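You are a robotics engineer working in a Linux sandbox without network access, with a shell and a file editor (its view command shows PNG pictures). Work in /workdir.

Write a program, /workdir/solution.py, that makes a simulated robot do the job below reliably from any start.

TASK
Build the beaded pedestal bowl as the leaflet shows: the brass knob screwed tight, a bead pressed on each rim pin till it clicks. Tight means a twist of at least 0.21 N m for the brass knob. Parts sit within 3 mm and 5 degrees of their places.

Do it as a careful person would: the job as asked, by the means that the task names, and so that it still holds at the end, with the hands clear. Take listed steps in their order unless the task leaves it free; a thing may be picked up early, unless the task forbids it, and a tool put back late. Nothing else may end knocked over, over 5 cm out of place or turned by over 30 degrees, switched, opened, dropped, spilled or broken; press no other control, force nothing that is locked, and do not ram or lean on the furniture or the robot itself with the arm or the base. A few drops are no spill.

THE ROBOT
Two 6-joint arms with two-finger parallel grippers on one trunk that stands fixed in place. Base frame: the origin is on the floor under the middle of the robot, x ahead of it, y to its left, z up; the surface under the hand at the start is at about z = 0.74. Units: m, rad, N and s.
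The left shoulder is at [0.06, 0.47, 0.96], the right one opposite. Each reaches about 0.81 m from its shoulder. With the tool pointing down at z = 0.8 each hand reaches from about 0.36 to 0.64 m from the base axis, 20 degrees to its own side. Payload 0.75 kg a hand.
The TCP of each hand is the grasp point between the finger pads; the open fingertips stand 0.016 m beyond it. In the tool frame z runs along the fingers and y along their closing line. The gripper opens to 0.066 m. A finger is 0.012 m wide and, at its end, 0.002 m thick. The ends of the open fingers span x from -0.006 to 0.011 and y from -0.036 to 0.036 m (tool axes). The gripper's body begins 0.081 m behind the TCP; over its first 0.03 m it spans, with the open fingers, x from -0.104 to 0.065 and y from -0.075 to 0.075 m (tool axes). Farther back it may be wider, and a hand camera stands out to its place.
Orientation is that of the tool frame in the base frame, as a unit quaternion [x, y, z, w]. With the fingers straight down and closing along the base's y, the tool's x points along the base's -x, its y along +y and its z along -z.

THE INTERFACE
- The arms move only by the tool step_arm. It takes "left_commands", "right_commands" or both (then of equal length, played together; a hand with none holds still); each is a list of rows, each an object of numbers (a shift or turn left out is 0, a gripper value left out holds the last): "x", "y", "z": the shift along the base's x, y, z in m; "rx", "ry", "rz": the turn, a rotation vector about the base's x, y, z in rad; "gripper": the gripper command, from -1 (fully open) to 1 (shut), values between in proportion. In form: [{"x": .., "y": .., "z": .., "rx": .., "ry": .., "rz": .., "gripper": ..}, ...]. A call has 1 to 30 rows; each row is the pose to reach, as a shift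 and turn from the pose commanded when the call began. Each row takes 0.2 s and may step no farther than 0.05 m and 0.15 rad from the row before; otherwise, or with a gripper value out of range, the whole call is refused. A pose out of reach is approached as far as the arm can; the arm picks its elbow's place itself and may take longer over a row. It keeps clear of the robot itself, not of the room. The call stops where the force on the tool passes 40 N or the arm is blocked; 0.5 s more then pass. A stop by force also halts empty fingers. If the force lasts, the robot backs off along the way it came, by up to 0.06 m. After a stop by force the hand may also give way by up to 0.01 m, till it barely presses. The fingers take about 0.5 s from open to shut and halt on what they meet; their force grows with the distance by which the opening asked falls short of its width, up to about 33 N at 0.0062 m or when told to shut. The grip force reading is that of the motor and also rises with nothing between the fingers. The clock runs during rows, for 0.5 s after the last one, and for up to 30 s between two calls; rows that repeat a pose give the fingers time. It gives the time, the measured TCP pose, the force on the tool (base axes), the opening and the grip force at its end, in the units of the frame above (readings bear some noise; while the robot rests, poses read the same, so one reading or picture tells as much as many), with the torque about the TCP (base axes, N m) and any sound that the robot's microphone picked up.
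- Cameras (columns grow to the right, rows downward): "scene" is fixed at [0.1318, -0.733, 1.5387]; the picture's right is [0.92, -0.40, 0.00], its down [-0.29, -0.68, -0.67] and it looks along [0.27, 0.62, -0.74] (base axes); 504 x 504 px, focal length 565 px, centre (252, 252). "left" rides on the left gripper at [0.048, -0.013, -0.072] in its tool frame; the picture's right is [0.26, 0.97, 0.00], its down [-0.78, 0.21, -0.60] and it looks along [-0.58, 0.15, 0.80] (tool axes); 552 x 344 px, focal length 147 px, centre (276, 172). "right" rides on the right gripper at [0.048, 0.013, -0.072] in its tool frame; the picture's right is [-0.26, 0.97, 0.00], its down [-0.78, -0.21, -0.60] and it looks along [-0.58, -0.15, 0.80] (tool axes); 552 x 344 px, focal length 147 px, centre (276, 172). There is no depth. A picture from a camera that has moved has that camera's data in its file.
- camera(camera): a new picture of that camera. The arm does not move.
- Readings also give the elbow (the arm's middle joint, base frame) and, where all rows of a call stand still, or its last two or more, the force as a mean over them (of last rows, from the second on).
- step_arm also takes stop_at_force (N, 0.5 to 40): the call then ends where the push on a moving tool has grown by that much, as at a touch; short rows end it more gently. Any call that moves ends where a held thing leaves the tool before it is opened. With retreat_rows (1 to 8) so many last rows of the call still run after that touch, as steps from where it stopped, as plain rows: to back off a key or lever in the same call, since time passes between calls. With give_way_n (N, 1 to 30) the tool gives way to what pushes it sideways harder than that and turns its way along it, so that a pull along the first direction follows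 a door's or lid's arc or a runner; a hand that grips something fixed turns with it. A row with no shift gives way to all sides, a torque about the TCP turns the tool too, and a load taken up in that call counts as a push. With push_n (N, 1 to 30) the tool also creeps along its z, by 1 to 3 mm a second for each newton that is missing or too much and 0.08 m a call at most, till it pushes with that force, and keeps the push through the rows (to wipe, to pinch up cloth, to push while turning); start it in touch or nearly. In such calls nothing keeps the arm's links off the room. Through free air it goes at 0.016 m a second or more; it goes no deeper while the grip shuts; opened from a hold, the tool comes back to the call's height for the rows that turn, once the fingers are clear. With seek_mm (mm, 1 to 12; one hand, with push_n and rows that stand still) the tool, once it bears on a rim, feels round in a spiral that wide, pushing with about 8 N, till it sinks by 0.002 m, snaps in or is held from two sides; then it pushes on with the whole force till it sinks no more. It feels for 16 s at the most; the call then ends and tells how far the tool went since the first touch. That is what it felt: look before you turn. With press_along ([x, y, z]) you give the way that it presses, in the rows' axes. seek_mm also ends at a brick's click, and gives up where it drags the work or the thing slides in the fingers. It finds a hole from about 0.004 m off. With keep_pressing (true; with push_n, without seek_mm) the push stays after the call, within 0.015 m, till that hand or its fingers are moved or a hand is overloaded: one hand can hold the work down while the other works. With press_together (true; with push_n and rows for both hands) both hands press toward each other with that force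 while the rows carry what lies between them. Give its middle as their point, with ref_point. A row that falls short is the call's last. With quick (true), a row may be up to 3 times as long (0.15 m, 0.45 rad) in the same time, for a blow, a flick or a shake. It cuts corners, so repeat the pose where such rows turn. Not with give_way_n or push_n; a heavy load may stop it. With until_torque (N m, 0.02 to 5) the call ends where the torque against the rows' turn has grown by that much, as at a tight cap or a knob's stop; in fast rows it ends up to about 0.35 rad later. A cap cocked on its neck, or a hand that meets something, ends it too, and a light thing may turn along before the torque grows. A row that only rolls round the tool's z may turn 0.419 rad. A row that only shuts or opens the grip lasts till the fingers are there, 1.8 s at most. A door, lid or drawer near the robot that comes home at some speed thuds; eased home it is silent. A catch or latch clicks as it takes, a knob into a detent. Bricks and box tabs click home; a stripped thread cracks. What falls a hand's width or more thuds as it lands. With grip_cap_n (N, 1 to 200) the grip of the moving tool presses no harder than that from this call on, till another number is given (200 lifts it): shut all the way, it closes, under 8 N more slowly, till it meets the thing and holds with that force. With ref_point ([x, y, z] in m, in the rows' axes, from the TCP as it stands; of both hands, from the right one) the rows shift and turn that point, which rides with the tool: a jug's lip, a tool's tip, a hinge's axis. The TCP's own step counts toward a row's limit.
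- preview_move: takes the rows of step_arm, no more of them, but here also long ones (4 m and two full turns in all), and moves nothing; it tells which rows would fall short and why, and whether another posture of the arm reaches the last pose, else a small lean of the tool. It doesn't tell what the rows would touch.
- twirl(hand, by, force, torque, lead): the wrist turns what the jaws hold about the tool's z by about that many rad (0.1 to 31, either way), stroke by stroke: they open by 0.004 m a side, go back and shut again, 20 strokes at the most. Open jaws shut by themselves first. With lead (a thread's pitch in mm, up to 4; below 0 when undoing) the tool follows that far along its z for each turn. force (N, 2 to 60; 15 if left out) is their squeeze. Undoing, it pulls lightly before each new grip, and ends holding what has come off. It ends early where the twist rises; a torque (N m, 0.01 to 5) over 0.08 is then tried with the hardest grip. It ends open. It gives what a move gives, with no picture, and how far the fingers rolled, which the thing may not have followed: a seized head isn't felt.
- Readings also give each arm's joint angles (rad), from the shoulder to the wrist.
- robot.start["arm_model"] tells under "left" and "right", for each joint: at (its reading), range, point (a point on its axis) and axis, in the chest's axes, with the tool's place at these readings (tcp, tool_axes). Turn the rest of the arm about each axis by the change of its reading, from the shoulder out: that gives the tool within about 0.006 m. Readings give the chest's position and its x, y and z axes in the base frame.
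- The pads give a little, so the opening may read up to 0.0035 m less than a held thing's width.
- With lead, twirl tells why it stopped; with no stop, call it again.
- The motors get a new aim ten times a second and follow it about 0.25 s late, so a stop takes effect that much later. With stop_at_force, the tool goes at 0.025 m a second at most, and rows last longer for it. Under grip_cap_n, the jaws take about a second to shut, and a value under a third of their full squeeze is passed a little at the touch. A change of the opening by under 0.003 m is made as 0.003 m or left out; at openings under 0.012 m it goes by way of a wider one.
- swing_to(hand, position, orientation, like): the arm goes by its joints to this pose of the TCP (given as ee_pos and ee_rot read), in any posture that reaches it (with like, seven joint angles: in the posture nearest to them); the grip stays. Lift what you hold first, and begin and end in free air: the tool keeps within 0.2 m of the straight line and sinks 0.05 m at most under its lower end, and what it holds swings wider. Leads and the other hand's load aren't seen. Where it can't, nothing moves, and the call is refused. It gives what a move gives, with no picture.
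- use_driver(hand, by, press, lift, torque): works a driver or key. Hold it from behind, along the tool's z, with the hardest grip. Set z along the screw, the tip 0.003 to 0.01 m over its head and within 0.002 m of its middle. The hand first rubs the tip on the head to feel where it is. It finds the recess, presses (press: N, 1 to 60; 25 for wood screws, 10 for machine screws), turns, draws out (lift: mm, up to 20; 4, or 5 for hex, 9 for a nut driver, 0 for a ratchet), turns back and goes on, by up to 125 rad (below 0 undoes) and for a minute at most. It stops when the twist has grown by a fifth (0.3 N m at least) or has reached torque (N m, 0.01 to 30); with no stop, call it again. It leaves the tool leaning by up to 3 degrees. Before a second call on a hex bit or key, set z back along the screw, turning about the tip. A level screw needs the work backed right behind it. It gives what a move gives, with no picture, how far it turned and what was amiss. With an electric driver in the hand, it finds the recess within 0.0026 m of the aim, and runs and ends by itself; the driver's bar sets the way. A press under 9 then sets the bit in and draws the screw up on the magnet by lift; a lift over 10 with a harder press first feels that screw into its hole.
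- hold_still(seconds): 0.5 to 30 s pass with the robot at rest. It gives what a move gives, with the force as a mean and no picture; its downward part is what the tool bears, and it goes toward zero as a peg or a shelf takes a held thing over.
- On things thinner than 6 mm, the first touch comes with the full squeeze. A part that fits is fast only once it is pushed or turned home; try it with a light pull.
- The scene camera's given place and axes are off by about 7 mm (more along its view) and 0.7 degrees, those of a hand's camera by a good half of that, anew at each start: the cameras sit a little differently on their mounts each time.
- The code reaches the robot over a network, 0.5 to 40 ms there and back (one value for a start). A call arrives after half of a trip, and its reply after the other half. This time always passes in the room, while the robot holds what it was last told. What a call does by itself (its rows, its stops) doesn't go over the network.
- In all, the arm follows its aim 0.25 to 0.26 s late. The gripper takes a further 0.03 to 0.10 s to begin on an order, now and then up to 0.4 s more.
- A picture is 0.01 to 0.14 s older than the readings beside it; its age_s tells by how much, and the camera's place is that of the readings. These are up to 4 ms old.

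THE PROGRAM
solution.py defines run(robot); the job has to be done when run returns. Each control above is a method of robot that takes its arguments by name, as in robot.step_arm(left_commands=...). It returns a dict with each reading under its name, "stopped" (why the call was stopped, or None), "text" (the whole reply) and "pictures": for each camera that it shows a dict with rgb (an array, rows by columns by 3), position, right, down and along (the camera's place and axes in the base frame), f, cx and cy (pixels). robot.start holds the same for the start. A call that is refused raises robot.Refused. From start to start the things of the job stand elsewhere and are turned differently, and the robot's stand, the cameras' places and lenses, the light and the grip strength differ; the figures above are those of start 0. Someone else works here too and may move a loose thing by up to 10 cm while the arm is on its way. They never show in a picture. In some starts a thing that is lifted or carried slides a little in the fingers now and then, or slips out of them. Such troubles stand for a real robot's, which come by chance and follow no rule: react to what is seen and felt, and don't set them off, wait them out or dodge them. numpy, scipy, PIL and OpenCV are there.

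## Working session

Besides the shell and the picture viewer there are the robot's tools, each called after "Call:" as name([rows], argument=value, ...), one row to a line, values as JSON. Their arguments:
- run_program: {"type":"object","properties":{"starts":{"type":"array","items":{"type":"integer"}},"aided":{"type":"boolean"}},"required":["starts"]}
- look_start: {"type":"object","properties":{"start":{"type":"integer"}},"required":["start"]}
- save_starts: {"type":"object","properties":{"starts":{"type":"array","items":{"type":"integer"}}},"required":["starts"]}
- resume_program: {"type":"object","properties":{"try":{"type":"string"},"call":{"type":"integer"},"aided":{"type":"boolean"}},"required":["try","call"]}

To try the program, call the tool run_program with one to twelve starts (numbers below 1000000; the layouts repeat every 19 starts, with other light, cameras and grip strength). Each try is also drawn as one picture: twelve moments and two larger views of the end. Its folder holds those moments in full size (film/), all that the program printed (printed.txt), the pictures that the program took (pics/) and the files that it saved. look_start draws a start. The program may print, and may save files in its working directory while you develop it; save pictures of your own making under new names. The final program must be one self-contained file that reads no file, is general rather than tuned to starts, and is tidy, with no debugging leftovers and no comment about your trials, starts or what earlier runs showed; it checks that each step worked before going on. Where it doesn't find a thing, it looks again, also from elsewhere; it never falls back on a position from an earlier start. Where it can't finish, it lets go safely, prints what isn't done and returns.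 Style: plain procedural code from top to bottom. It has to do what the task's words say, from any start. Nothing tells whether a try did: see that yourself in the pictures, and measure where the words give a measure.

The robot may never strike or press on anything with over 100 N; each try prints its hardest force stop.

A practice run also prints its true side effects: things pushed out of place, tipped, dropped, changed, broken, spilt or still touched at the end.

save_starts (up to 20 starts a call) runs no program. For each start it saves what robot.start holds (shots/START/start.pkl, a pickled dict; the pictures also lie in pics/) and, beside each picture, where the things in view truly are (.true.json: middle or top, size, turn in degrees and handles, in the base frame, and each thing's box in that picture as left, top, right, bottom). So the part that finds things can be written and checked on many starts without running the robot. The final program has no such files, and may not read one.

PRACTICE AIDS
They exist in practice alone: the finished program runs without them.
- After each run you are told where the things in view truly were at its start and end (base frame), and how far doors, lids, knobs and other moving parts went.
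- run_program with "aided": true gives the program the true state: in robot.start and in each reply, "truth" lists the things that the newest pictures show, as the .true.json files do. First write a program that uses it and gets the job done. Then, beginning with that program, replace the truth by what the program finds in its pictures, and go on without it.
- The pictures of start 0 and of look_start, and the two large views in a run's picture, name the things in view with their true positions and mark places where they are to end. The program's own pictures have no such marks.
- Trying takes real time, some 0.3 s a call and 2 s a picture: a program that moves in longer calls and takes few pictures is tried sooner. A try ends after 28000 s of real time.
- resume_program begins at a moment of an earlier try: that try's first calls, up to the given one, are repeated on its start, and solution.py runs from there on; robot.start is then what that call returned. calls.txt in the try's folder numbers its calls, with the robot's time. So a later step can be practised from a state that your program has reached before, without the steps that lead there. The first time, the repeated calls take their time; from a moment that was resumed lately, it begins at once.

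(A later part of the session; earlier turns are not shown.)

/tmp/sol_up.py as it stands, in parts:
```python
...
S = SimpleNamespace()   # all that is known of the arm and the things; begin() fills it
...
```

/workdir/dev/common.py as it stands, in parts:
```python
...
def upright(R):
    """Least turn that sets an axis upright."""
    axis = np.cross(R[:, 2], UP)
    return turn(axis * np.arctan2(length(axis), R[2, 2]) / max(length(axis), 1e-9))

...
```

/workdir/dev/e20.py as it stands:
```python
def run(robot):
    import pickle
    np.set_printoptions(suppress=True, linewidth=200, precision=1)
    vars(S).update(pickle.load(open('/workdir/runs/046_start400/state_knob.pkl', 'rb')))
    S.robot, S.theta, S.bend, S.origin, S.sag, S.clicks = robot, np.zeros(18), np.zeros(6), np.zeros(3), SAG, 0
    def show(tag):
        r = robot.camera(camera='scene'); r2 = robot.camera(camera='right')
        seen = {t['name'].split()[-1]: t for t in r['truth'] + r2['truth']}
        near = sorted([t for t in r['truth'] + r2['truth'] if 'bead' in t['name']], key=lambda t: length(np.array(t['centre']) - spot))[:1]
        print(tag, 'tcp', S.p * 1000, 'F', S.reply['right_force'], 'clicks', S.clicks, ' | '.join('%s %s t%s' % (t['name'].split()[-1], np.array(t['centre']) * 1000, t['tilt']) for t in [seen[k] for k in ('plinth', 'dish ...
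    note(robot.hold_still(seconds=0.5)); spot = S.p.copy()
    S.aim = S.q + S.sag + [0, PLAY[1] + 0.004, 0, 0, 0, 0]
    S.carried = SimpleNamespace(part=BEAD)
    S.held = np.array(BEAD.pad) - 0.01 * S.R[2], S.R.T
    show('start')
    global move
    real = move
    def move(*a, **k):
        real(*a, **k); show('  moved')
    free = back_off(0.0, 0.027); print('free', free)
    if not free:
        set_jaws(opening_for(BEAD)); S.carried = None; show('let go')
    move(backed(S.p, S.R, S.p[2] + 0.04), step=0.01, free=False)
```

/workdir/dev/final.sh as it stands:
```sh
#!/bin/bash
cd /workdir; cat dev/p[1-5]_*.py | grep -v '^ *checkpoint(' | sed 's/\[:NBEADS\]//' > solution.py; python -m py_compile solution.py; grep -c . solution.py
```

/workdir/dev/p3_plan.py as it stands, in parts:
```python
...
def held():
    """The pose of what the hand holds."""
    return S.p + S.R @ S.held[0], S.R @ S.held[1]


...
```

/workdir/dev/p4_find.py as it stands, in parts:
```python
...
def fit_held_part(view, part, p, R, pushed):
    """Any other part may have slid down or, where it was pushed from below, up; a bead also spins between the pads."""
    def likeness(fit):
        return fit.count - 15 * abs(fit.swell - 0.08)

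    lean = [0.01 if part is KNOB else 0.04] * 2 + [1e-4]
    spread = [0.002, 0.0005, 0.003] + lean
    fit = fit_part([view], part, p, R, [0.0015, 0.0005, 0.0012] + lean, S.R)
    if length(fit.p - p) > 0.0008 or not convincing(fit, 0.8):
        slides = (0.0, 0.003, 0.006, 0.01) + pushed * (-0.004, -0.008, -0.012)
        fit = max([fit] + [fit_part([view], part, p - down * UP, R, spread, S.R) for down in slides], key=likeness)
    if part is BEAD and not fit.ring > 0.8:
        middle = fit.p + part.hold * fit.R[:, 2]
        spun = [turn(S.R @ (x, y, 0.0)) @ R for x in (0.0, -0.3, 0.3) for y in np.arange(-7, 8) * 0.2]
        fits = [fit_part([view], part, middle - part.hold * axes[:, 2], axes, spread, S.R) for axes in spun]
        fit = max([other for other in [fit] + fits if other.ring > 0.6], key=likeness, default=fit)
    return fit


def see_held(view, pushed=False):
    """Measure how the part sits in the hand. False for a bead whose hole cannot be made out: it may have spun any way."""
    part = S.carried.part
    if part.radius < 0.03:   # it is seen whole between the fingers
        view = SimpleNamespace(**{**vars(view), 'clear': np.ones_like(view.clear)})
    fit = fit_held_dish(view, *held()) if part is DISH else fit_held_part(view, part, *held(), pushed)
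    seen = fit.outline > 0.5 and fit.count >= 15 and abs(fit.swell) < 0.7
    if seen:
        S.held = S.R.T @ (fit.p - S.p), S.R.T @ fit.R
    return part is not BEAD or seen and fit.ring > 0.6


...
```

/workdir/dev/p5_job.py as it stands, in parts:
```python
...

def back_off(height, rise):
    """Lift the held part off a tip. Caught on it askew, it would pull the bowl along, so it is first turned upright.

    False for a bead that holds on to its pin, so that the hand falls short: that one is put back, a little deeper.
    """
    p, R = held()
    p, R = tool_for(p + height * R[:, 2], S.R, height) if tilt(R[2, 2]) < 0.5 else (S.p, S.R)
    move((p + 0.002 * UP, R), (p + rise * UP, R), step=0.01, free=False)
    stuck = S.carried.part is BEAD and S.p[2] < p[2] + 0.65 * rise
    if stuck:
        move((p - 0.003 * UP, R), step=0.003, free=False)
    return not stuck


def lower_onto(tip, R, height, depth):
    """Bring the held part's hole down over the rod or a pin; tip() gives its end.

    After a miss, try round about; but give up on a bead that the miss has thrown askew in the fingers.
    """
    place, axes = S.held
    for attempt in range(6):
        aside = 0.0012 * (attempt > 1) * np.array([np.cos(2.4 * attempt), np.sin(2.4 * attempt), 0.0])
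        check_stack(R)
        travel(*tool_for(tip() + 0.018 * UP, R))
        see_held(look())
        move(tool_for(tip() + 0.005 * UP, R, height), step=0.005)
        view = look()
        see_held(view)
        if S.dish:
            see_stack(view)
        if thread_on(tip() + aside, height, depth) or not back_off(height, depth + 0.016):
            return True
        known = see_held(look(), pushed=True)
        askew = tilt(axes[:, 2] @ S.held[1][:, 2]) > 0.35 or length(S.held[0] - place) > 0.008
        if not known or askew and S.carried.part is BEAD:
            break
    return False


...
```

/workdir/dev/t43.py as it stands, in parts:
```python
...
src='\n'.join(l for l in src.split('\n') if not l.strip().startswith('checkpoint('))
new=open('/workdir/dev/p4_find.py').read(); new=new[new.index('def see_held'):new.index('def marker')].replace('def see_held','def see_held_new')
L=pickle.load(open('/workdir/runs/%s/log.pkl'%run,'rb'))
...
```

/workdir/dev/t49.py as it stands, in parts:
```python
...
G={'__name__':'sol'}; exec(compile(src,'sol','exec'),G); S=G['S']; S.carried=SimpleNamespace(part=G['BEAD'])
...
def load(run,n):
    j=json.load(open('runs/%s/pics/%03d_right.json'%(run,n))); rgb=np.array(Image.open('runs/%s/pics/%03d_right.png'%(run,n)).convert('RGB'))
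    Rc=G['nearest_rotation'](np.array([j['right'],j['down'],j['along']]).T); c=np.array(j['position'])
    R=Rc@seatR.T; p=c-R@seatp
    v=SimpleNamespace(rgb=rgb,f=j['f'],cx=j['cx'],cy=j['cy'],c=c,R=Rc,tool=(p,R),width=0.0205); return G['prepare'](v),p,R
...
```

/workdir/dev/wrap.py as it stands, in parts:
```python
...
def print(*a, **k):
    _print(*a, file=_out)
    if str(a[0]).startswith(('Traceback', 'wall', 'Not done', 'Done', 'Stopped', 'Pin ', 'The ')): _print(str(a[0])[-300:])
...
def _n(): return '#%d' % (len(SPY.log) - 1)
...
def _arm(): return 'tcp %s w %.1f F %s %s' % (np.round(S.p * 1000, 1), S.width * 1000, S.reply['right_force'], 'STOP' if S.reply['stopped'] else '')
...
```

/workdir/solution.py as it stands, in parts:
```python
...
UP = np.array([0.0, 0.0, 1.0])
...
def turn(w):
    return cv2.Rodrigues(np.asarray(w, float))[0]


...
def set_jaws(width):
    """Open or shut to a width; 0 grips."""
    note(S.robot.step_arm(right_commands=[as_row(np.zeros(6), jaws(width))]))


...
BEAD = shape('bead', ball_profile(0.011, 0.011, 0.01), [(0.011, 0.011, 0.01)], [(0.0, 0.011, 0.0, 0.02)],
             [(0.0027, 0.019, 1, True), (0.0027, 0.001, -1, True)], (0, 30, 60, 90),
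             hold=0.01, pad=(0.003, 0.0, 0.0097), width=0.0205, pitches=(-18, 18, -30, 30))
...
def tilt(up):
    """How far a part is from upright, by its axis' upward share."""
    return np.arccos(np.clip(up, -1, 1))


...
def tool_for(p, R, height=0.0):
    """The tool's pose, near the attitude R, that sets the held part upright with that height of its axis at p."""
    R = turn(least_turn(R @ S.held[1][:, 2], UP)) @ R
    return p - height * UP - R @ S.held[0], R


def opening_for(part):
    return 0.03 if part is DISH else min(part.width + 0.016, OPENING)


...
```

Call:
resume_program(try="052_start605", call=677, aided=true)

```text
start 605: the program ran to its end; ended at 1087 s after 15 calls; force stops 0; side effects: none; picture: runs/053_start605/film.png
truly, at the start (base frame, m): marble plinth middle [0.457, -0.158, 0.801], turned -90.0 degrees; flared foot middle [0.322, -0.032, 0.772], turned -90.0 degrees; wooden collar middle [0.307, -0.127, 0.759], turned -90.0 degrees; fluted dish middle [0.458, 0.097, 0.781], turned -90.0 degrees; brass knob middle [0.307, -0.207, 0.756], turned -90.0 degrees; rim bead middle [0.316, -0.297, 0.766], turned -90.0 degrees; rim bead middle [0.316, -0.349, 0.766], turned -90.0 degrees; rim bead middle [0.316, -0.401, 0.766], turned -90.0 degrees; rim bead middle [0.316, -0.453, 0.766], turned -90.0 degrees; rim bead middle [0.386, -0.297, 0.766], turned -90.0 degrees; rim bead middle [0.386, -0.349, 0.766], turned -90.0 degrees; rim bead middle [0.386, -0.401, 0.766], turned -90.0 degrees; rim bead middle [0.386, -0.453, 0.766], turned -90.0 degrees; rim bead middle [0.456, -0.298, 0.766], turned -90.0 degrees; rim bead middle [0.456, -0.35, 0.766], turned -90.0 degrees; rim bead middle [0.456, -0.402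, 0.766], turned -90.0 degrees
truly, at the end (base frame, m): marble plinth middle [0.459, -0.166, 0.801], turned -88.0 degrees; flared foot middle [0.458, -0.167, 0.79], turned -88.0 degrees; wooden collar middle [0.459, -0.167, 0.829], turned -88.0 degrees; fluted dish middle [0.458, -0.167, 0.877], turned -88.0 degrees; brass knob middle [0.459, -0.166, 0.856], turned -63.0 degrees; rim bead middle [0.391, -0.209, 0.909], turned -89.0 degrees; rim bead middle [0.417, -0.1, 0.909], turned -149.0 degrees; rim bead middle [0.461, -0.246, 0.909], turned -88.0 degrees; rim bead middle [0.537, -0.165, 0.909], turned -150.0 degrees; rim bead middle [0.5, -0.234, 0.909], turned 161.0 degrees; rim bead middle [0.389, -0.13, 0.909], turned -119.0 degrees; rim bead middle [0.525, -0.126, 0.909], turned -101.0 degrees; rim bead middle [0.456, -0.088, 0.909], turned -117.0 degrees; rim bead middle [0.48, -0.186, 0.857], turned 110.0 degrees; rim bead middle [0.421, -0.237, 0.909], turned -29.0 degrees; rim bead middle [0.496, -0.098, 0.909], turned -159.0 degrees
start tcp [ 519.5 -204.5  923.3] F [-3.3, -1.6, 6.1] clicks 0 plinth [ 455. -160.  801.] t0 | dish [ 454. -161.  877.] t0 | bead [ 523. -201.  917.] t11
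  moved tcp [ 512.8 -201.3  933.9] F [-2.9, 1.1, -11.1] clicks 0 plinth [ 455. -161.  806.] t4 | dish [ 450. -159.  881.] t4 | bead [ 516. -198.  927.] t7
  moved tcp [ 521.6 -204.3  926.2] F [2.2, 0.5, 13.5] clicks 0 plinth [ 460. -164.  803.] t2 | dish [ 462. -165.  879.] t2 | bead [ 525. -201.  920.] t4
free False
let go tcp [ 521.1 -202.8  927.1] F [4.5, 2.7, 1.2] clicks 0 plinth [ 459. -166.  801.] t0 | dish [ 458. -167.  877.] t0 | bead [ 500. -234.  909.] t0
  moved tcp [ 513.7 -214.3  961.1] F [0.6, 0.4, -4.5] clicks 0 plinth [ 459. -166.  801.] t0 | dish [ 458. -167.  877.] t0 | bead [ 500. -234.  909.] t0
```

```bash
cd /workdir && cat > dev/t54.py <<'E'
import sys; sys.path.insert(0,'dev')
from t49 import *
run='052_start605'; B=G['BEAD']
for i,n in enumerate((722,724,726)):
    v,S.p,S.R=load(run,n)
    if i==0:
        S.held=(np.array(B.pad)-0.01*S.R[2],S.R.T); p,R=G['held']()
        vv=SimpleNamespace(**{**vars(v),'clear':np.ones_like(v.clear)})
        fits=[G['fit_part']([vv],B,p+S.R@np.array([x,y,0]),R,[0.004]*3+[0.04,0.04,1e-4],S.R) for x in (-.004,0,.004) for y in (-.004,0,.004)]
        f=max(fits,key=lambda f:f.count-15*abs(f.swell-.08)); S.held=(S.R.T@(f.p-S.p),S.R.T@f.R)
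    G['see_held'](v)
v,S.p,S.R=load(run,732); fp=G['fit_part']
def spy(views,part,p0,R0,*a,**k):
    f=fp(views,part,p0,R0,*a,**k)
    if f.ring>0.28: print('from tilt',np.degrees(R0[:2,2]),'-> mid',S.R.T@(f.p+.01*f.R[:,2]-S.p)*1000,'tilt',np.degrees(f.R[:2,2]),'out %.2f ring %.2f n %d sw %.2f'%(f.outline,f.ring,f.count,f.swell))
    return f
print('before mid',(S.held[0]+.01*S.held[1][:,2])*1000)
G['fit_part']=spy; print(G['see_held'](v,pushed=True))
E
python dev/t54.py; grep -n "camera" runs/049_start502/calls.txt | tail -8
```

```text
before mid [ 0.5 -5.9  4.3]
from tilt [ 1.7 -0.3] -> mid [ 0.6 -6.   3.5] tilt [1.  0.1] out 0.88 ring 0.31 n 68 sw 0.47
from tilt [ 1.7 -0.3] -> mid [ 1.  -5.8  2.8] tilt [1.3 0. ] out 0.89 ring 0.31 n 69 sw 0.33
from tilt [ 1.7 -0.3] -> mid [ 0.7 -5.9  3.3] tilt [0.9 0.4] out 0.88 ring 0.31 n 68 sw 0.44
from tilt [ 1.7 -0.3] -> mid [ 0.3 -6.   3.9] tilt [0.6 0.7] out 0.88 ring 0.38 n 69 sw 0.54
from tilt [ 1.7 -0.3] -> mid [-0.1 -6.2  4.6] tilt [0.3 1.1] out 0.88 ring 0.38 n 69 sw 0.68
from tilt [ 1.7 -0.3] -> mid [ 1.8 -5.5  1.4] tilt [ 1.8 -1.4] out 0.90 ring 0.31 n 70 sw 0.04
from tilt [ 1.7 -0.3] -> mid [ 2.3 -5.2  0.7] tilt [ 2.5 -2.7] out 0.89 ring 0.31 n 69 sw -0.10
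from tilt [8.4 8.9] -> mid [ 1.7 -5.5  1.7] tilt [8.7 9.1] out 0.90 ring 0.56 n 74 sw 0.11
False
399:399 671.3 s camera
404:404 679.0 s camera
406:406 680.1 s camera
407:407 680.2 s camera
409:409 682.8 s camera
410:410 682.9 s camera
412:412 684.3 s camera
413:413 684.3 s camera
```

```bash
cd /workdir && grep -n "ring > 0.6" dev/p*_*.py && python - <<'E'
s=open('dev/p4_find.py').read()
s=s.replace("if other.ring > 0.6]","if other.ring > HOLE_SEEN]").replace("seen and fit.ring > 0.6","seen and fit.ring > HOLE_SEEN")
print(s[:300])
open('dev/p4_find.py','w').write(s)
E
sed -n 1,8p dev/p4_find.py
```

```text
dev/p4_find.py:166:        fit = max([other for other in [fit] + fits if other.ring > 0.6], key=likeness, default=fit)
dev/p4_find.py:179:    return part is not BEAD or seen and fit.ring > 0.6


# ---------------------------------------------------------------- finding

def convincing(fit, least=0.6):
    return fit.outline > least and not np.fmax(fit.ring, fit.pins) < 0.5 and fit.count >= 10 and abs(fit.swell) < 1.1 * fit.outline


def best_fit(fits):
    return max(fits, key=lambda fit:


# ---------------------------------------------------------------- finding

def convincing(fit, least=0.6):
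    return fit.outline > least and not np.fmax(fit.ring, fit.pins) < 0.5 and fit.count >= 10 and abs(fit.swell) < 1.1 * fit.outline
```

```bash
cd /workdir && python - <<'E'
s=open('dev/p4_find.py').read()
s=s.replace("""finding

def convincing(""","""finding

HOLE_SEEN = 0.45   # this share of a held bead's hole must show; the pin's shining tip may hide the rest


def convincing(""",1)
open('dev/p4_find.py','w').write(s)
E
(python dev/t52.py 0 2 dev/new_ & python dev/t52.py 1 2 dev/new_; wait); python dev/t53.py | grep -v "052_start605 [2-6]"; python - <<'E'
import pickle,numpy as np
ld=lambda n:sorted(sum((pickle.load(open('/workdir/dev/%s_%d.pkl'%(n,i),'rb')) for i in (0,1)),[]),key=lambda r:(r['run'],r['post']))
print('all that were backed off:')
for a,b in zip(ld('old'),ld('new')):
    if a['next'] and a['next']-a['post']<=3: print(a['run'],a['post'],' | '.join('ok %d ring %.2f moved %4.1f spun %2.0f'%(r['ok'],r['ring'],r['moved']*1000,r['spun']) for r in (a,b)))
E
```

```text
unmoved 324 ring pctl 0,1,5,25 old [0.5625 0.75   0.8125 0.9375] new [0.75   0.8125 0.8125 0.9375]
046_start402 422 ok 1 ring 1.00/1.00 moved 2.5 spun 4 sw 0.04 | ok 1 ring 1.00/1.00 moved 1.6 spun 4 sw 0.05
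046_start405 241 ok 0 ring 0.31/0.31 moved 0.2 spun 0 sw -0.10 | ok 1 ring 0.31/0.50 moved 1.1 spun 32 sw 0.10
046_start405 416 ok 0 ring 1.00/0.00 moved 13.1 spun 1 sw 0.01 | ok 0 ring 1.00/0.00 moved 13.1 spun 1 sw 0.01
046_start405 667 ok 0 ring 1.00/0.00 moved 12.0 spun 1 sw 0.18 | ok 0 ring 1.00/0.00 moved 12.0 spun 1 sw 0.18
048_start502 416 ok 1 ring 1.00/1.00 moved 0.6 spun 11 sw 0.22 | ok 1 ring 1.00/0.81 moved 0.3 spun 6 sw 0.25
048_start503 380 ok 1 ring 0.94/0.94 moved 2.0 spun 10 sw 0.17 | ok 1 ring 1.00/0.94 moved 1.7 spun 5 sw 0.22
048_start509 340 ok 1 ring 1.00/1.00 moved 1.5 spun 9 sw 0.07 | ok 1 ring 1.00/0.94 moved 0.7 spun 5 sw 0.23
051_start400 468 ok 1 ring 1.00/0.94 moved 1.0 spun 69 sw 0.28 | ok 1 ring 1.00/0.69 moved 2.2 spun 58 sw 0.11
051_start402 438 ok 1 ring 0.94/0.81 moved 2.1 spun 4 sw -0.01 | ok 1 ring 1.00/0.88 moved 0.8 spun 3 sw 0.21
051_start403 430 ok 0 ring 1.00/0.00 moved 2.9 spun 0 sw 0.00 | ok 1 ring 1.00/0.50 moved 3.2 spun 72 sw -0.04
051_start405 514 ok 0 ring 1.00/0.00 moved 6.2 spun 0 sw 0.21 | ok 1 ring 1.00/0.50 moved 8.0 spun 20 sw -0.08
052_start605 702 ok 1 ring 1.00/0.81 moved 0.3 spun 0 sw 0.41 | ok 1 ring 1.00/1.00 moved 0.3 spun 0 sw 0.41
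052_start605 716 ok 1 ring 0.88/0.81 moved 0.3 spun 0 sw 0.40 | ok 1 ring 1.00/1.00 moved 0.3 spun 0 sw 0.40
052_start605 732 ok 0 ring 0.88/0.31 moved 3.2 spun 1 sw 0.05 | ok 1 ring 1.00/0.56 moved 2.9 spun 12 sw 0.13
052_start605 786 ok 1 ring 0.81/1.00 moved 0.5 spun 3 sw 0.38 | ok 1 ring 1.00/0.94 moved 0.5 spun 3 sw 0.38
all that were backed off:
046_start400 344 ok 1 ring 1.00 moved  0.9 spun 55 | ok 1 ring 1.00 moved  0.9 spun 55
046_start400 475 ok 1 ring 1.00 moved  4.4 spun 17 | ok 1 ring 1.00 moved  4.4 spun 17
046_start400 528 ok 1 ring 1.00 moved  1.5 spun 47 | ok 1 ring 1.00 moved  1.5 spun 47
046_start402 331 ok 1 ring 0.94 moved  3.7 spun 62 | ok 1 ring 0.94 moved  3.7 spun 62
046_start402 459 ok 1 ring 1.00 moved  2.7 spun 59 | ok 1 ring 1.00 moved  2.7 spun 59
046_start402 627 ok 1 ring 0.88 moved 11.2 spun 20 | ok 1 ring 0.88 moved 11.2 spun 20
046_start402 757 ok 1 ring 0.81 moved  3.7 spun 68 | ok 1 ring 0.81 moved  3.7 spun 68
046_start403 307 ok 1 ring 1.00 moved  0.9 spun 55 | ok 1 ring 1.00 moved  0.9 spun 55
046_start403 428 ok 1 ring 0.94 moved  1.6 spun 67 | ok 1 ring 1.00 moved  1.6 spun 67
046_start403 620 ok 1 ring 0.62 moved 12.3 spun 26 | ok 1 ring 0.62 moved 12.3 spun 26
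046_start405 241 ok 0 ring 0.31 moved  0.2 spun  0 | ok 1 ring 0.50 moved  1.1 spun 32
046_start405 416 ok 0 ring 0.00 moved 13.1 spun  1 | ok 0 ring 0.00 moved 13.1 spun  1
046_start405 541 ok 1 ring 0.94 moved 14.2 spun 21 | ok 1 ring 0.94 moved 14.2 spun 21
046_start405 667 ok 0 ring 0.00 moved 12.0 spun  1 | ok 0 ring 0.00 moved 12.0 spun  1
046_start405 781 ok 1 ring 0.69 moved  2.5 spun 22 | ok 1 ring 0.88 moved  2.5 spun 22
046_start405 900 ok 1 ring 0.88 moved 15.2 spun 30 | ok 1 ring 1.00 moved 15.2 spun 30
048_start502 451 ok 1 ring 0.69 moved  3.8 spun 14 | ok 1 ring 0.88 moved  3.3 spun 14
048_start507 378 ok 1 ring 1.00 moved  2.5 spun 57 | ok 1 ring 1.00 moved  2.5 spun 57
051_start400 304 ok 1 ring 0.69 moved  1.8 spun 57 | ok 1 ring 0.88 moved  1.8 spun 57
051_start400 468 ok 1 ring 0.94 moved  1.0 spun 69 | ok 1 ring 0.69 moved  2.2 spun 58
051_start402 310 ok 1 ring 0.81 moved  3.9 spun 69 | ok 1 ring 0.81 moved  3.9 spun 69
051_start402 546 ok 1 ring 1.00 moved 11.1 spun 18 | ok 1 ring 1.00 moved 11.1 spun 18
051_start402 669 ok 1 ring 0.81 moved  5.5 spun 71 | ok 1 ring 0.69 moved  5.5 spun 71
051_start403 310 ok 1 ring 1.00 moved  0.9 spun 47 | ok 1 ring 1.00 moved  0.9 spun 47
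051_start403 430 ok 0 ring 0.00 moved  2.9 spun  0 | ok 1 ring 0.50 moved  3.2 spun 72
051_start403 567 ok 1 ring 0.81 moved  1.7 spun 23 | ok 1 ring 1.00 moved  1.7 spun 23
051_start403 700 ok 1 ring 0.81 moved  0.9 spun 36 | ok 1 ring 0.75 moved  0.9 spun 36
051_start403 791 ok 1 ring 0.81 moved  3.7 spun 16 | ok 1 ring 0.81 moved  3.7 spun 16
051_start403 846 ok 1 ring 1.00 moved  0.2 spun  0 | ok 1 ring 1.00 moved  0.2 spun  0
051_start405 385 ok 1 ring 0.94 moved  6.5 spun 61 | ok 1 ring 1.00 moved  6.5 spun 61
051_start405 514 ok 0 ring 0.00 moved  6.2 spun  0 | ok 1 ring 0.50 moved  8.0 spun 20
051_start405 601 ok 1 ring 1.00 moved  3.4 spun 24 | ok 1 ring 1.00 moved  3.4 spun 24
051_start502 429 ok 1 ring 0.75 moved 11.5 spun 24 | ok 1 ring 0.75 moved 11.5 spun 24
051_start507 497 ok 1 ring 0.75 moved  2.2 spun  4 | ok 1 ring 0.69 moved  2.2 spun  4
052_start603 346 ok 1 ring 0.69 moved  0.8 spun 33 | ok 1 ring 0.75 moved  0.8 spun 33
052_start604 341 ok 1 ring 0.88 moved  0.1 spun  2 | ok 1 ring 0.88 moved  0.1 spun  2
052_start605 688 ok 0 ring 0.56 moved  0.3 spun  0 | ok 1 ring 1.00 moved  0.3 spun  0
052_start605 702 ok 1 ring 0.81 moved  0.3 spun  0 | ok 1 ring 1.00 moved  0.3 spun  0
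052_start605 716 ok 1 ring 0.81 moved  0.3 spun  0 | ok 1 ring 1.00 moved  0.3 spun  0
052_start605 732 ok 0 ring 0.31 moved  3.2 spun  1 | ok 1 ring 0.56 moved  2.9 spun 12
```

```bash
cd /workdir && python - <<'E'
s=open('dev/p4_find.py').read()
s=s.replace("HOLE_SEEN = 0.45   # this share of a held bead's hole must show; the pin's shining tip may hide the rest","HOLE_SEEN = 0.5   # more than this share of a held bead's hole must show; the pin's shining tip may hide the rest")
open('dev/p4_find.py','w').write(s)
s=open('dev/bak052/p5_job.py').read()
old=s[s.index('def back_off('):s.index('def lower_onto(')]
new='''def back_off(height, rise):
    """Lift the held part off a tip. Caught on it askew, it would pull the bowl along, so it is first turned upright.

    Where the hand falls short, a bead is still wedged on its pin; it is rocked to either side till it comes free.
    """
    p, R = held()
    p, R = tool_for(p + height * R[:, 2], S.R, height) if tilt(R[2, 2]) < 0.5 else (S.p, S.R)
    move((p + 0.002 * UP, R), (p + rise * UP, R), step=0.01, free=False)
    mouth = p + rise * UP + R @ S.held[0]
    for angle in (0.25, -0.25):
        if S.carried.part is BEAD and mouth[2] - held()[0][2] > 0.35 * rise:
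            rocked = turn(angle * R[:, 1]) @ R
            move((mouth - rocked @ S.held[0], rocked), step=0.015, free=False)


'''
open('dev/p5_job.py','w').write(s.replace(old,new))
s=open('dev/e20.py').read()
s=s.replace("""    free = back_off(0.0, 0.027); print('free', free)
    if not free:
        set_jaws(opening_for(BEAD)); S.carried = None; show('let go')
""","""    back_off(0.0, 0.027)
""").replace("real(*a, **k); show('  moved')","real(*a, **k); print('   heard', S.reply.get('heard')); show('  moved')")
open('dev/e20.py','w').write(s)
E
cat dev/p[1-5]_*.py dev/e20.py > solution.py; python -m py_compile solution.py
```

```text
(no output)
```

Call:
resume_program(try="052_start605", call=677, aided=true)

```text
start 605: the program ran to its end; ended at 1083 s after 9 calls; force stops 0; side effects: pb bead9 is still touched; picture: runs/054_start605/film.png
truly, at the start (base frame, m): marble plinth middle [0.457, -0.158, 0.801], turned -90.0 degrees; flared foot middle [0.322, -0.032, 0.772], turned -90.0 degrees; wooden collar middle [0.307, -0.127, 0.759], turned -90.0 degrees; fluted dish middle [0.458, 0.097, 0.781], turned -90.0 degrees; brass knob middle [0.307, -0.207, 0.756], turned -90.0 degrees; rim bead middle [0.316, -0.297, 0.766], turned -90.0 degrees; rim bead middle [0.316, -0.349, 0.766], turned -90.0 degrees; rim bead middle [0.316, -0.401, 0.766], turned -90.0 degrees; rim bead middle [0.316, -0.453, 0.766], turned -90.0 degrees; rim bead middle [0.386, -0.297, 0.766], turned -90.0 degrees; rim bead middle [0.386, -0.349, 0.766], turned -90.0 degrees; rim bead middle [0.386, -0.401, 0.766], turned -90.0 degrees; rim bead middle [0.386, -0.453, 0.766], turned -90.0 degrees; rim bead middle [0.456, -0.298, 0.766], turned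 -90.0 degrees; rim bead middle [0.456, -0.35, 0.766], turned -90.0 degrees; rim bead middle [0.456, -0.402, 0.766], turned -90.0 degrees
truly, at the end (base frame, m): marble plinth middle [0.454, -0.161, 0.801], turned -91.0 degrees; flared foot middle [0.454, -0.161, 0.79], turned -92.0 degrees; wooden collar middle [0.455, -0.161, 0.829], turned -92.0 degrees; fluted dish middle [0.454, -0.161, 0.877], turned -92.0 degrees; brass knob middle [0.454, -0.161, 0.856], turned -66.0 degrees; rim bead middle [0.384, -0.199, 0.909], turned -93.0 degrees; rim bead middle [0.417, -0.092, 0.909], turned -152.0 degrees; rim bead middle [0.451, -0.24, 0.909], turned -91.0 degrees; rim bead middle [0.533, -0.164, 0.909], turned -153.0 degrees; rim bead middle [0.491, -0.231, 0.909], turned 157.0 degrees; rim bead middle [0.387, -0.12, 0.909], turned -122.0 degrees; rim bead middle [0.524, -0.124, 0.909], turned -105.0 degrees; rim bead middle [0.457, -0.082, 0.909], turned -121.0 degrees; rim bead middle [0.516, -0.214, 0.971], turned -134.0 degrees; rim bead middle [0.412, -0.228, 0.909], turned -33.0 degrees; rim bead middle [0.496, -0.094, 0.909], turned -163.0 degrees
start tcp [ 519.6 -204.5  923.3] F [-2.9, -1.2, 7.0] clicks 0 plinth [ 455. -160.  801.] t0 | dish [ 454. -161.  877.] t0 | bead [ 523. -201.  917.] t11
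   heard None
  moved tcp [ 518.7 -206.2  943.6] F [0.7, 0.4, -3.6] clicks 0 plinth [ 454. -161.  801.] t0 | dish [ 454. -161.  877.] t0 | bead [ 522. -203.  937.] t11
   heard None
  moved tcp [ 512.8 -217.4  978.1] F [0.4, 0.8, -4.8] clicks 0 plinth [ 454. -161.  801.] t0 | dish [ 454. -161.  877.] t0 | bead [ 491. -231.  909.] t0
```

Call:
resume_program(try="048_start502", call=404, aided=true)

```text
start 502: the program ran to its end; ended at 688 s after 15 calls; force stops 0; side effects: pb bead7 is still touched; picture: runs/055_start502/film.png
truly, at the start (base frame, m): marble plinth middle [0.444, -0.169, 0.801], turned -87.0 degrees; flared foot middle [0.303, -0.051, 0.772], turned -87.0 degrees; wooden collar middle [0.293, -0.146, 0.759], turned -87.0 degrees; fluted dish middle [0.432, 0.086, 0.781], turned -87.0 degrees; brass knob middle [0.296, -0.226, 0.756], turned -87.0 degrees; rim bead middle [0.311, -0.316, 0.766], turned -87.0 degrees; rim bead middle [0.313, -0.367, 0.766], turned -87.0 degrees; rim bead middle [0.316, -0.419, 0.766], turned -87.0 degrees; rim bead middle [0.318, -0.471, 0.766], turned -87.0 degrees; rim bead middle [0.381, -0.312, 0.766], turned -87.0 degrees; rim bead middle [0.383, -0.364, 0.766], turned -87.0 degrees; rim bead middle [0.386, -0.416, 0.766], turned -87.0 degrees; rim bead middle [0.388, -0.468, 0.766], turned -87.0 degrees; rim bead middle [0.451, -0.309, 0.766], turned -87.0 degrees; rim bead middle [0.453, -0.361, 0.766], turned -87.0 degrees; rim bead middle [0.456, -0.413, 0.766], turned -87.0 degrees
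truly, at the end (base frame, m): marble plinth middle [0.449, -0.168, 0.801], turned -88.0 degrees; flared foot middle [0.449, -0.168, 0.79], turned -88.0 degrees; wooden collar middle [0.448, -0.167, 0.829], turned -89.0 degrees; fluted dish middle [0.449, -0.167, 0.877], turned -89.0 degrees; brass knob middle [0.449, -0.168, 0.856], turned -77.0 degrees; rim bead middle [0.311, -0.316, 0.766], turned -87.0 degrees; rim bead middle [0.313, -0.368, 0.766], turned -87.0 degrees; rim bead middle [0.45, -0.246, 0.909], turned -92.0 degrees; rim bead middle [0.528, -0.166, 0.909], turned -148.0 degrees; rim bead middle [0.381, -0.312, 0.766], turned -87.0 degrees; rim bead middle [0.383, -0.364, 0.766], turned -87.0 degrees; rim bead middle [0.51, -0.129, 0.963], turned -99.0 degrees; rim bead middle [0.447, -0.088, 0.909], turned -102.0 degrees; rim bead middle [0.451, -0.309, 0.766], turned -87.0 degrees; rim bead middle [0.453, -0.361, 0.766], turned -87.0 degrees; rim bead middle [0.456, -0.413, 0.766], turned -87.0 degrees
start tcp [ 510.4 -132.8  919.7] F [-4.0, -2.4, 9.3] clicks 0 plinth [ 443. -171.  801.] t0 | dish [ 443. -171.  877.] t0 | bead [ 512. -129.  918.] t17
   heard None
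  moved tcp [ 505.7 -137.2  930.7] F [-5.8, -3.9, -10.5] clicks 0 plinth [ 446. -170.  806.] t4 | dish [ 441. -174.  882.] t4 | bead [ 507. -133.  928.] t11
   heard None
  moved tcp [ 508.1 -140.1  933.4] F [10.5, 5.3, -0.6] clicks 0 plinth [ 449. -168.  801.] t0 | dish [ 449. -167.  877.] t0 | bead [ 513. -136.  935.] t7
   heard None
  moved tcp [ 508.9 -129.7  938.8] F [-12.0, -8.0, -2.9] clicks 0 plinth [ 449. -168.  801.] t0 | dish [ 449. -167.  877.] t0 | bead [ 509. -127.  933.] t23
   heard None
  moved tcp [ 509.1 -131.2  969.4] F [-5.3, -3.6, -1.2] clicks 0 plinth [ 449. -168.  801.] t0 | dish [ 449. -167.  877.] t0 | bead [ 528. -166.  909.] t0
```

Call:
resume_program(try="052_start605", call=677, aided=true)

```text
start 605: the program ran to its end; ended at 1085 s after 12 calls; force stops 0; side effects: pb bead9 is still touched; picture: runs/056_start605/film.png
truly, at the start (base frame, m): marble plinth middle [0.457, -0.158, 0.801], turned -90.0 degrees; flared foot middle [0.322, -0.032, 0.772], turned -90.0 degrees; wooden collar middle [0.307, -0.127, 0.759], turned -90.0 degrees; fluted dish middle [0.458, 0.097, 0.781], turned -90.0 degrees; brass knob middle [0.307, -0.207, 0.756], turned -90.0 degrees; rim bead middle [0.316, -0.297, 0.766], turned -90.0 degrees; rim bead middle [0.316, -0.349, 0.766], turned -90.0 degrees; rim bead middle [0.316, -0.401, 0.766], turned -90.0 degrees; rim bead middle [0.316, -0.453, 0.766], turned -90.0 degrees; rim bead middle [0.386, -0.297, 0.766], turned -90.0 degrees; rim bead middle [0.386, -0.349, 0.766], turned -90.0 degrees; rim bead middle [0.386, -0.401, 0.766], turned -90.0 degrees; rim bead middle [0.386, -0.453, 0.766], turned -90.0 degrees; rim bead middle [0.456, -0.298, 0.766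], turned -90.0 degrees; rim bead middle [0.456, -0.35, 0.766], turned -90.0 degrees; rim bead middle [0.456, -0.402, 0.766], turned -90.0 degrees
truly, at the end (base frame, m): marble plinth middle [0.459, -0.163, 0.801], turned -91.0 degrees; flared foot middle [0.458, -0.164, 0.79], turned -91.0 degrees; wooden collar middle [0.459, -0.163, 0.829], turned -91.0 degrees; fluted dish middle [0.458, -0.164, 0.877], turned -91.0 degrees; brass knob middle [0.459, -0.163, 0.856], turned -66.0 degrees; rim bead middle [0.389, -0.202, 0.909], turned -92.0 degrees; rim bead middle [0.42, -0.094, 0.909], turned -152.0 degrees; rim bead middle [0.456, -0.243, 0.909], turned -91.0 degrees; rim bead middle [0.537, -0.165, 0.909], turned -153.0 degrees; rim bead middle [0.496, -0.233, 0.909], turned 158.0 degrees; rim bead middle [0.391, -0.123, 0.909], turned -121.0 degrees; rim bead middle [0.527, -0.126, 0.909], turned -104.0 degrees; rim bead middle [0.46, -0.085, 0.909], turned -120.0 degrees; rim bead middle [0.507, -0.225, 0.974], turned -136.0 degrees; rim bead middle [0.417, -0.231, 0.909], turned -32.0 degrees; rim bead middle [0.499, -0.096, 0.909], turned -162.0 degrees
start tcp [ 519.6 -204.5  923.3] F [-2.9, -1.2, 7.0] clicks 0 plinth [ 455. -160.  801.] t0 | dish [ 454. -161.  877.] t0 | bead [ 523. -201.  917.] t11
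   heard None
  moved tcp [ 512.8 -201.3  933.8] F [-2.0, 1.0, -10.9] clicks 0 plinth [ 455. -161.  806.] t4 | dish [ 450. -159.  881.] t4 | bead [ 516. -198.  927.] t7
   heard None
  moved tcp [ 516.1 -208.9  943.6] F [8.5, 4.1, -1.2] clicks 0 plinth [ 459. -163.  801.] t0 | dish [ 458. -164.  877.] t0 | bead [ 520. -205.  938.] t10
   heard None
  moved tcp [ 503.  -229.1  979.6] F [7.1, 3.4, -0.6] clicks 0 plinth [ 459. -163.  801.] t0 | dish [ 458. -164.  877.] t0 | bead [ 496. -233.  909.] t0
```

```bash
cd /workdir && cat > dev/inj_stuck.py <<'E'

# ---- development: deliberate near misses, and seated beads declared not on with their tilt withheld ----
import os as _os
open('/workdir/dev/inj_stuck.py').read()
_rng = np.random.default_rng(int(_os.getcwd().split('start')[-1]) + 7)
_thread = thread_on; _missed = set()
def thread_on(tip, height, depth):
    if S.carried.part is BEAD and len(S.beads) not in _missed:
        _missed.add(len(S.beads)); a = _rng.uniform(0, 2 * np.pi); forced = len(S.beads) % 3 != 2
        r = _rng.uniform(0.0008, 0.0018) if forced else _rng.uniform(0.002, 0.003)
        print('INJ %s %.1f mm at %.0f' % ('reject' if forced else 'miss', r * 1000, np.degrees(a)))
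        before = S.held
        on = _thread(tip + r * np.array([np.cos(a), np.sin(a), 0.0]), height, depth)
        if on and forced:
            S.held = before
        return on and not forced
    return _thread(tip, height, depth)
PIN_ORDER = PIN_ORDER[:6]
_back = back_off; _move = move
def back_off(height, rise):
    global move
    z = S.p[2]; rises = []
    def move(*a, **k):
        _move(*a, **k); rises.append('%.1f' % ((S.p[2] - z) * 1000))
    try:
        _back(height, rise)
    finally:
        move = _move
    print('back_off', S.carried.part.name, 'ROCKED' if len(rises) > 1 else '', 'rose', rises, _arm(), _n())
E
cat dev/p[1-5]_*.py dev/wrap.py dev/inj_stuck.py > solution.py; python -m py_compile solution.py
```

```text
(no output)
```

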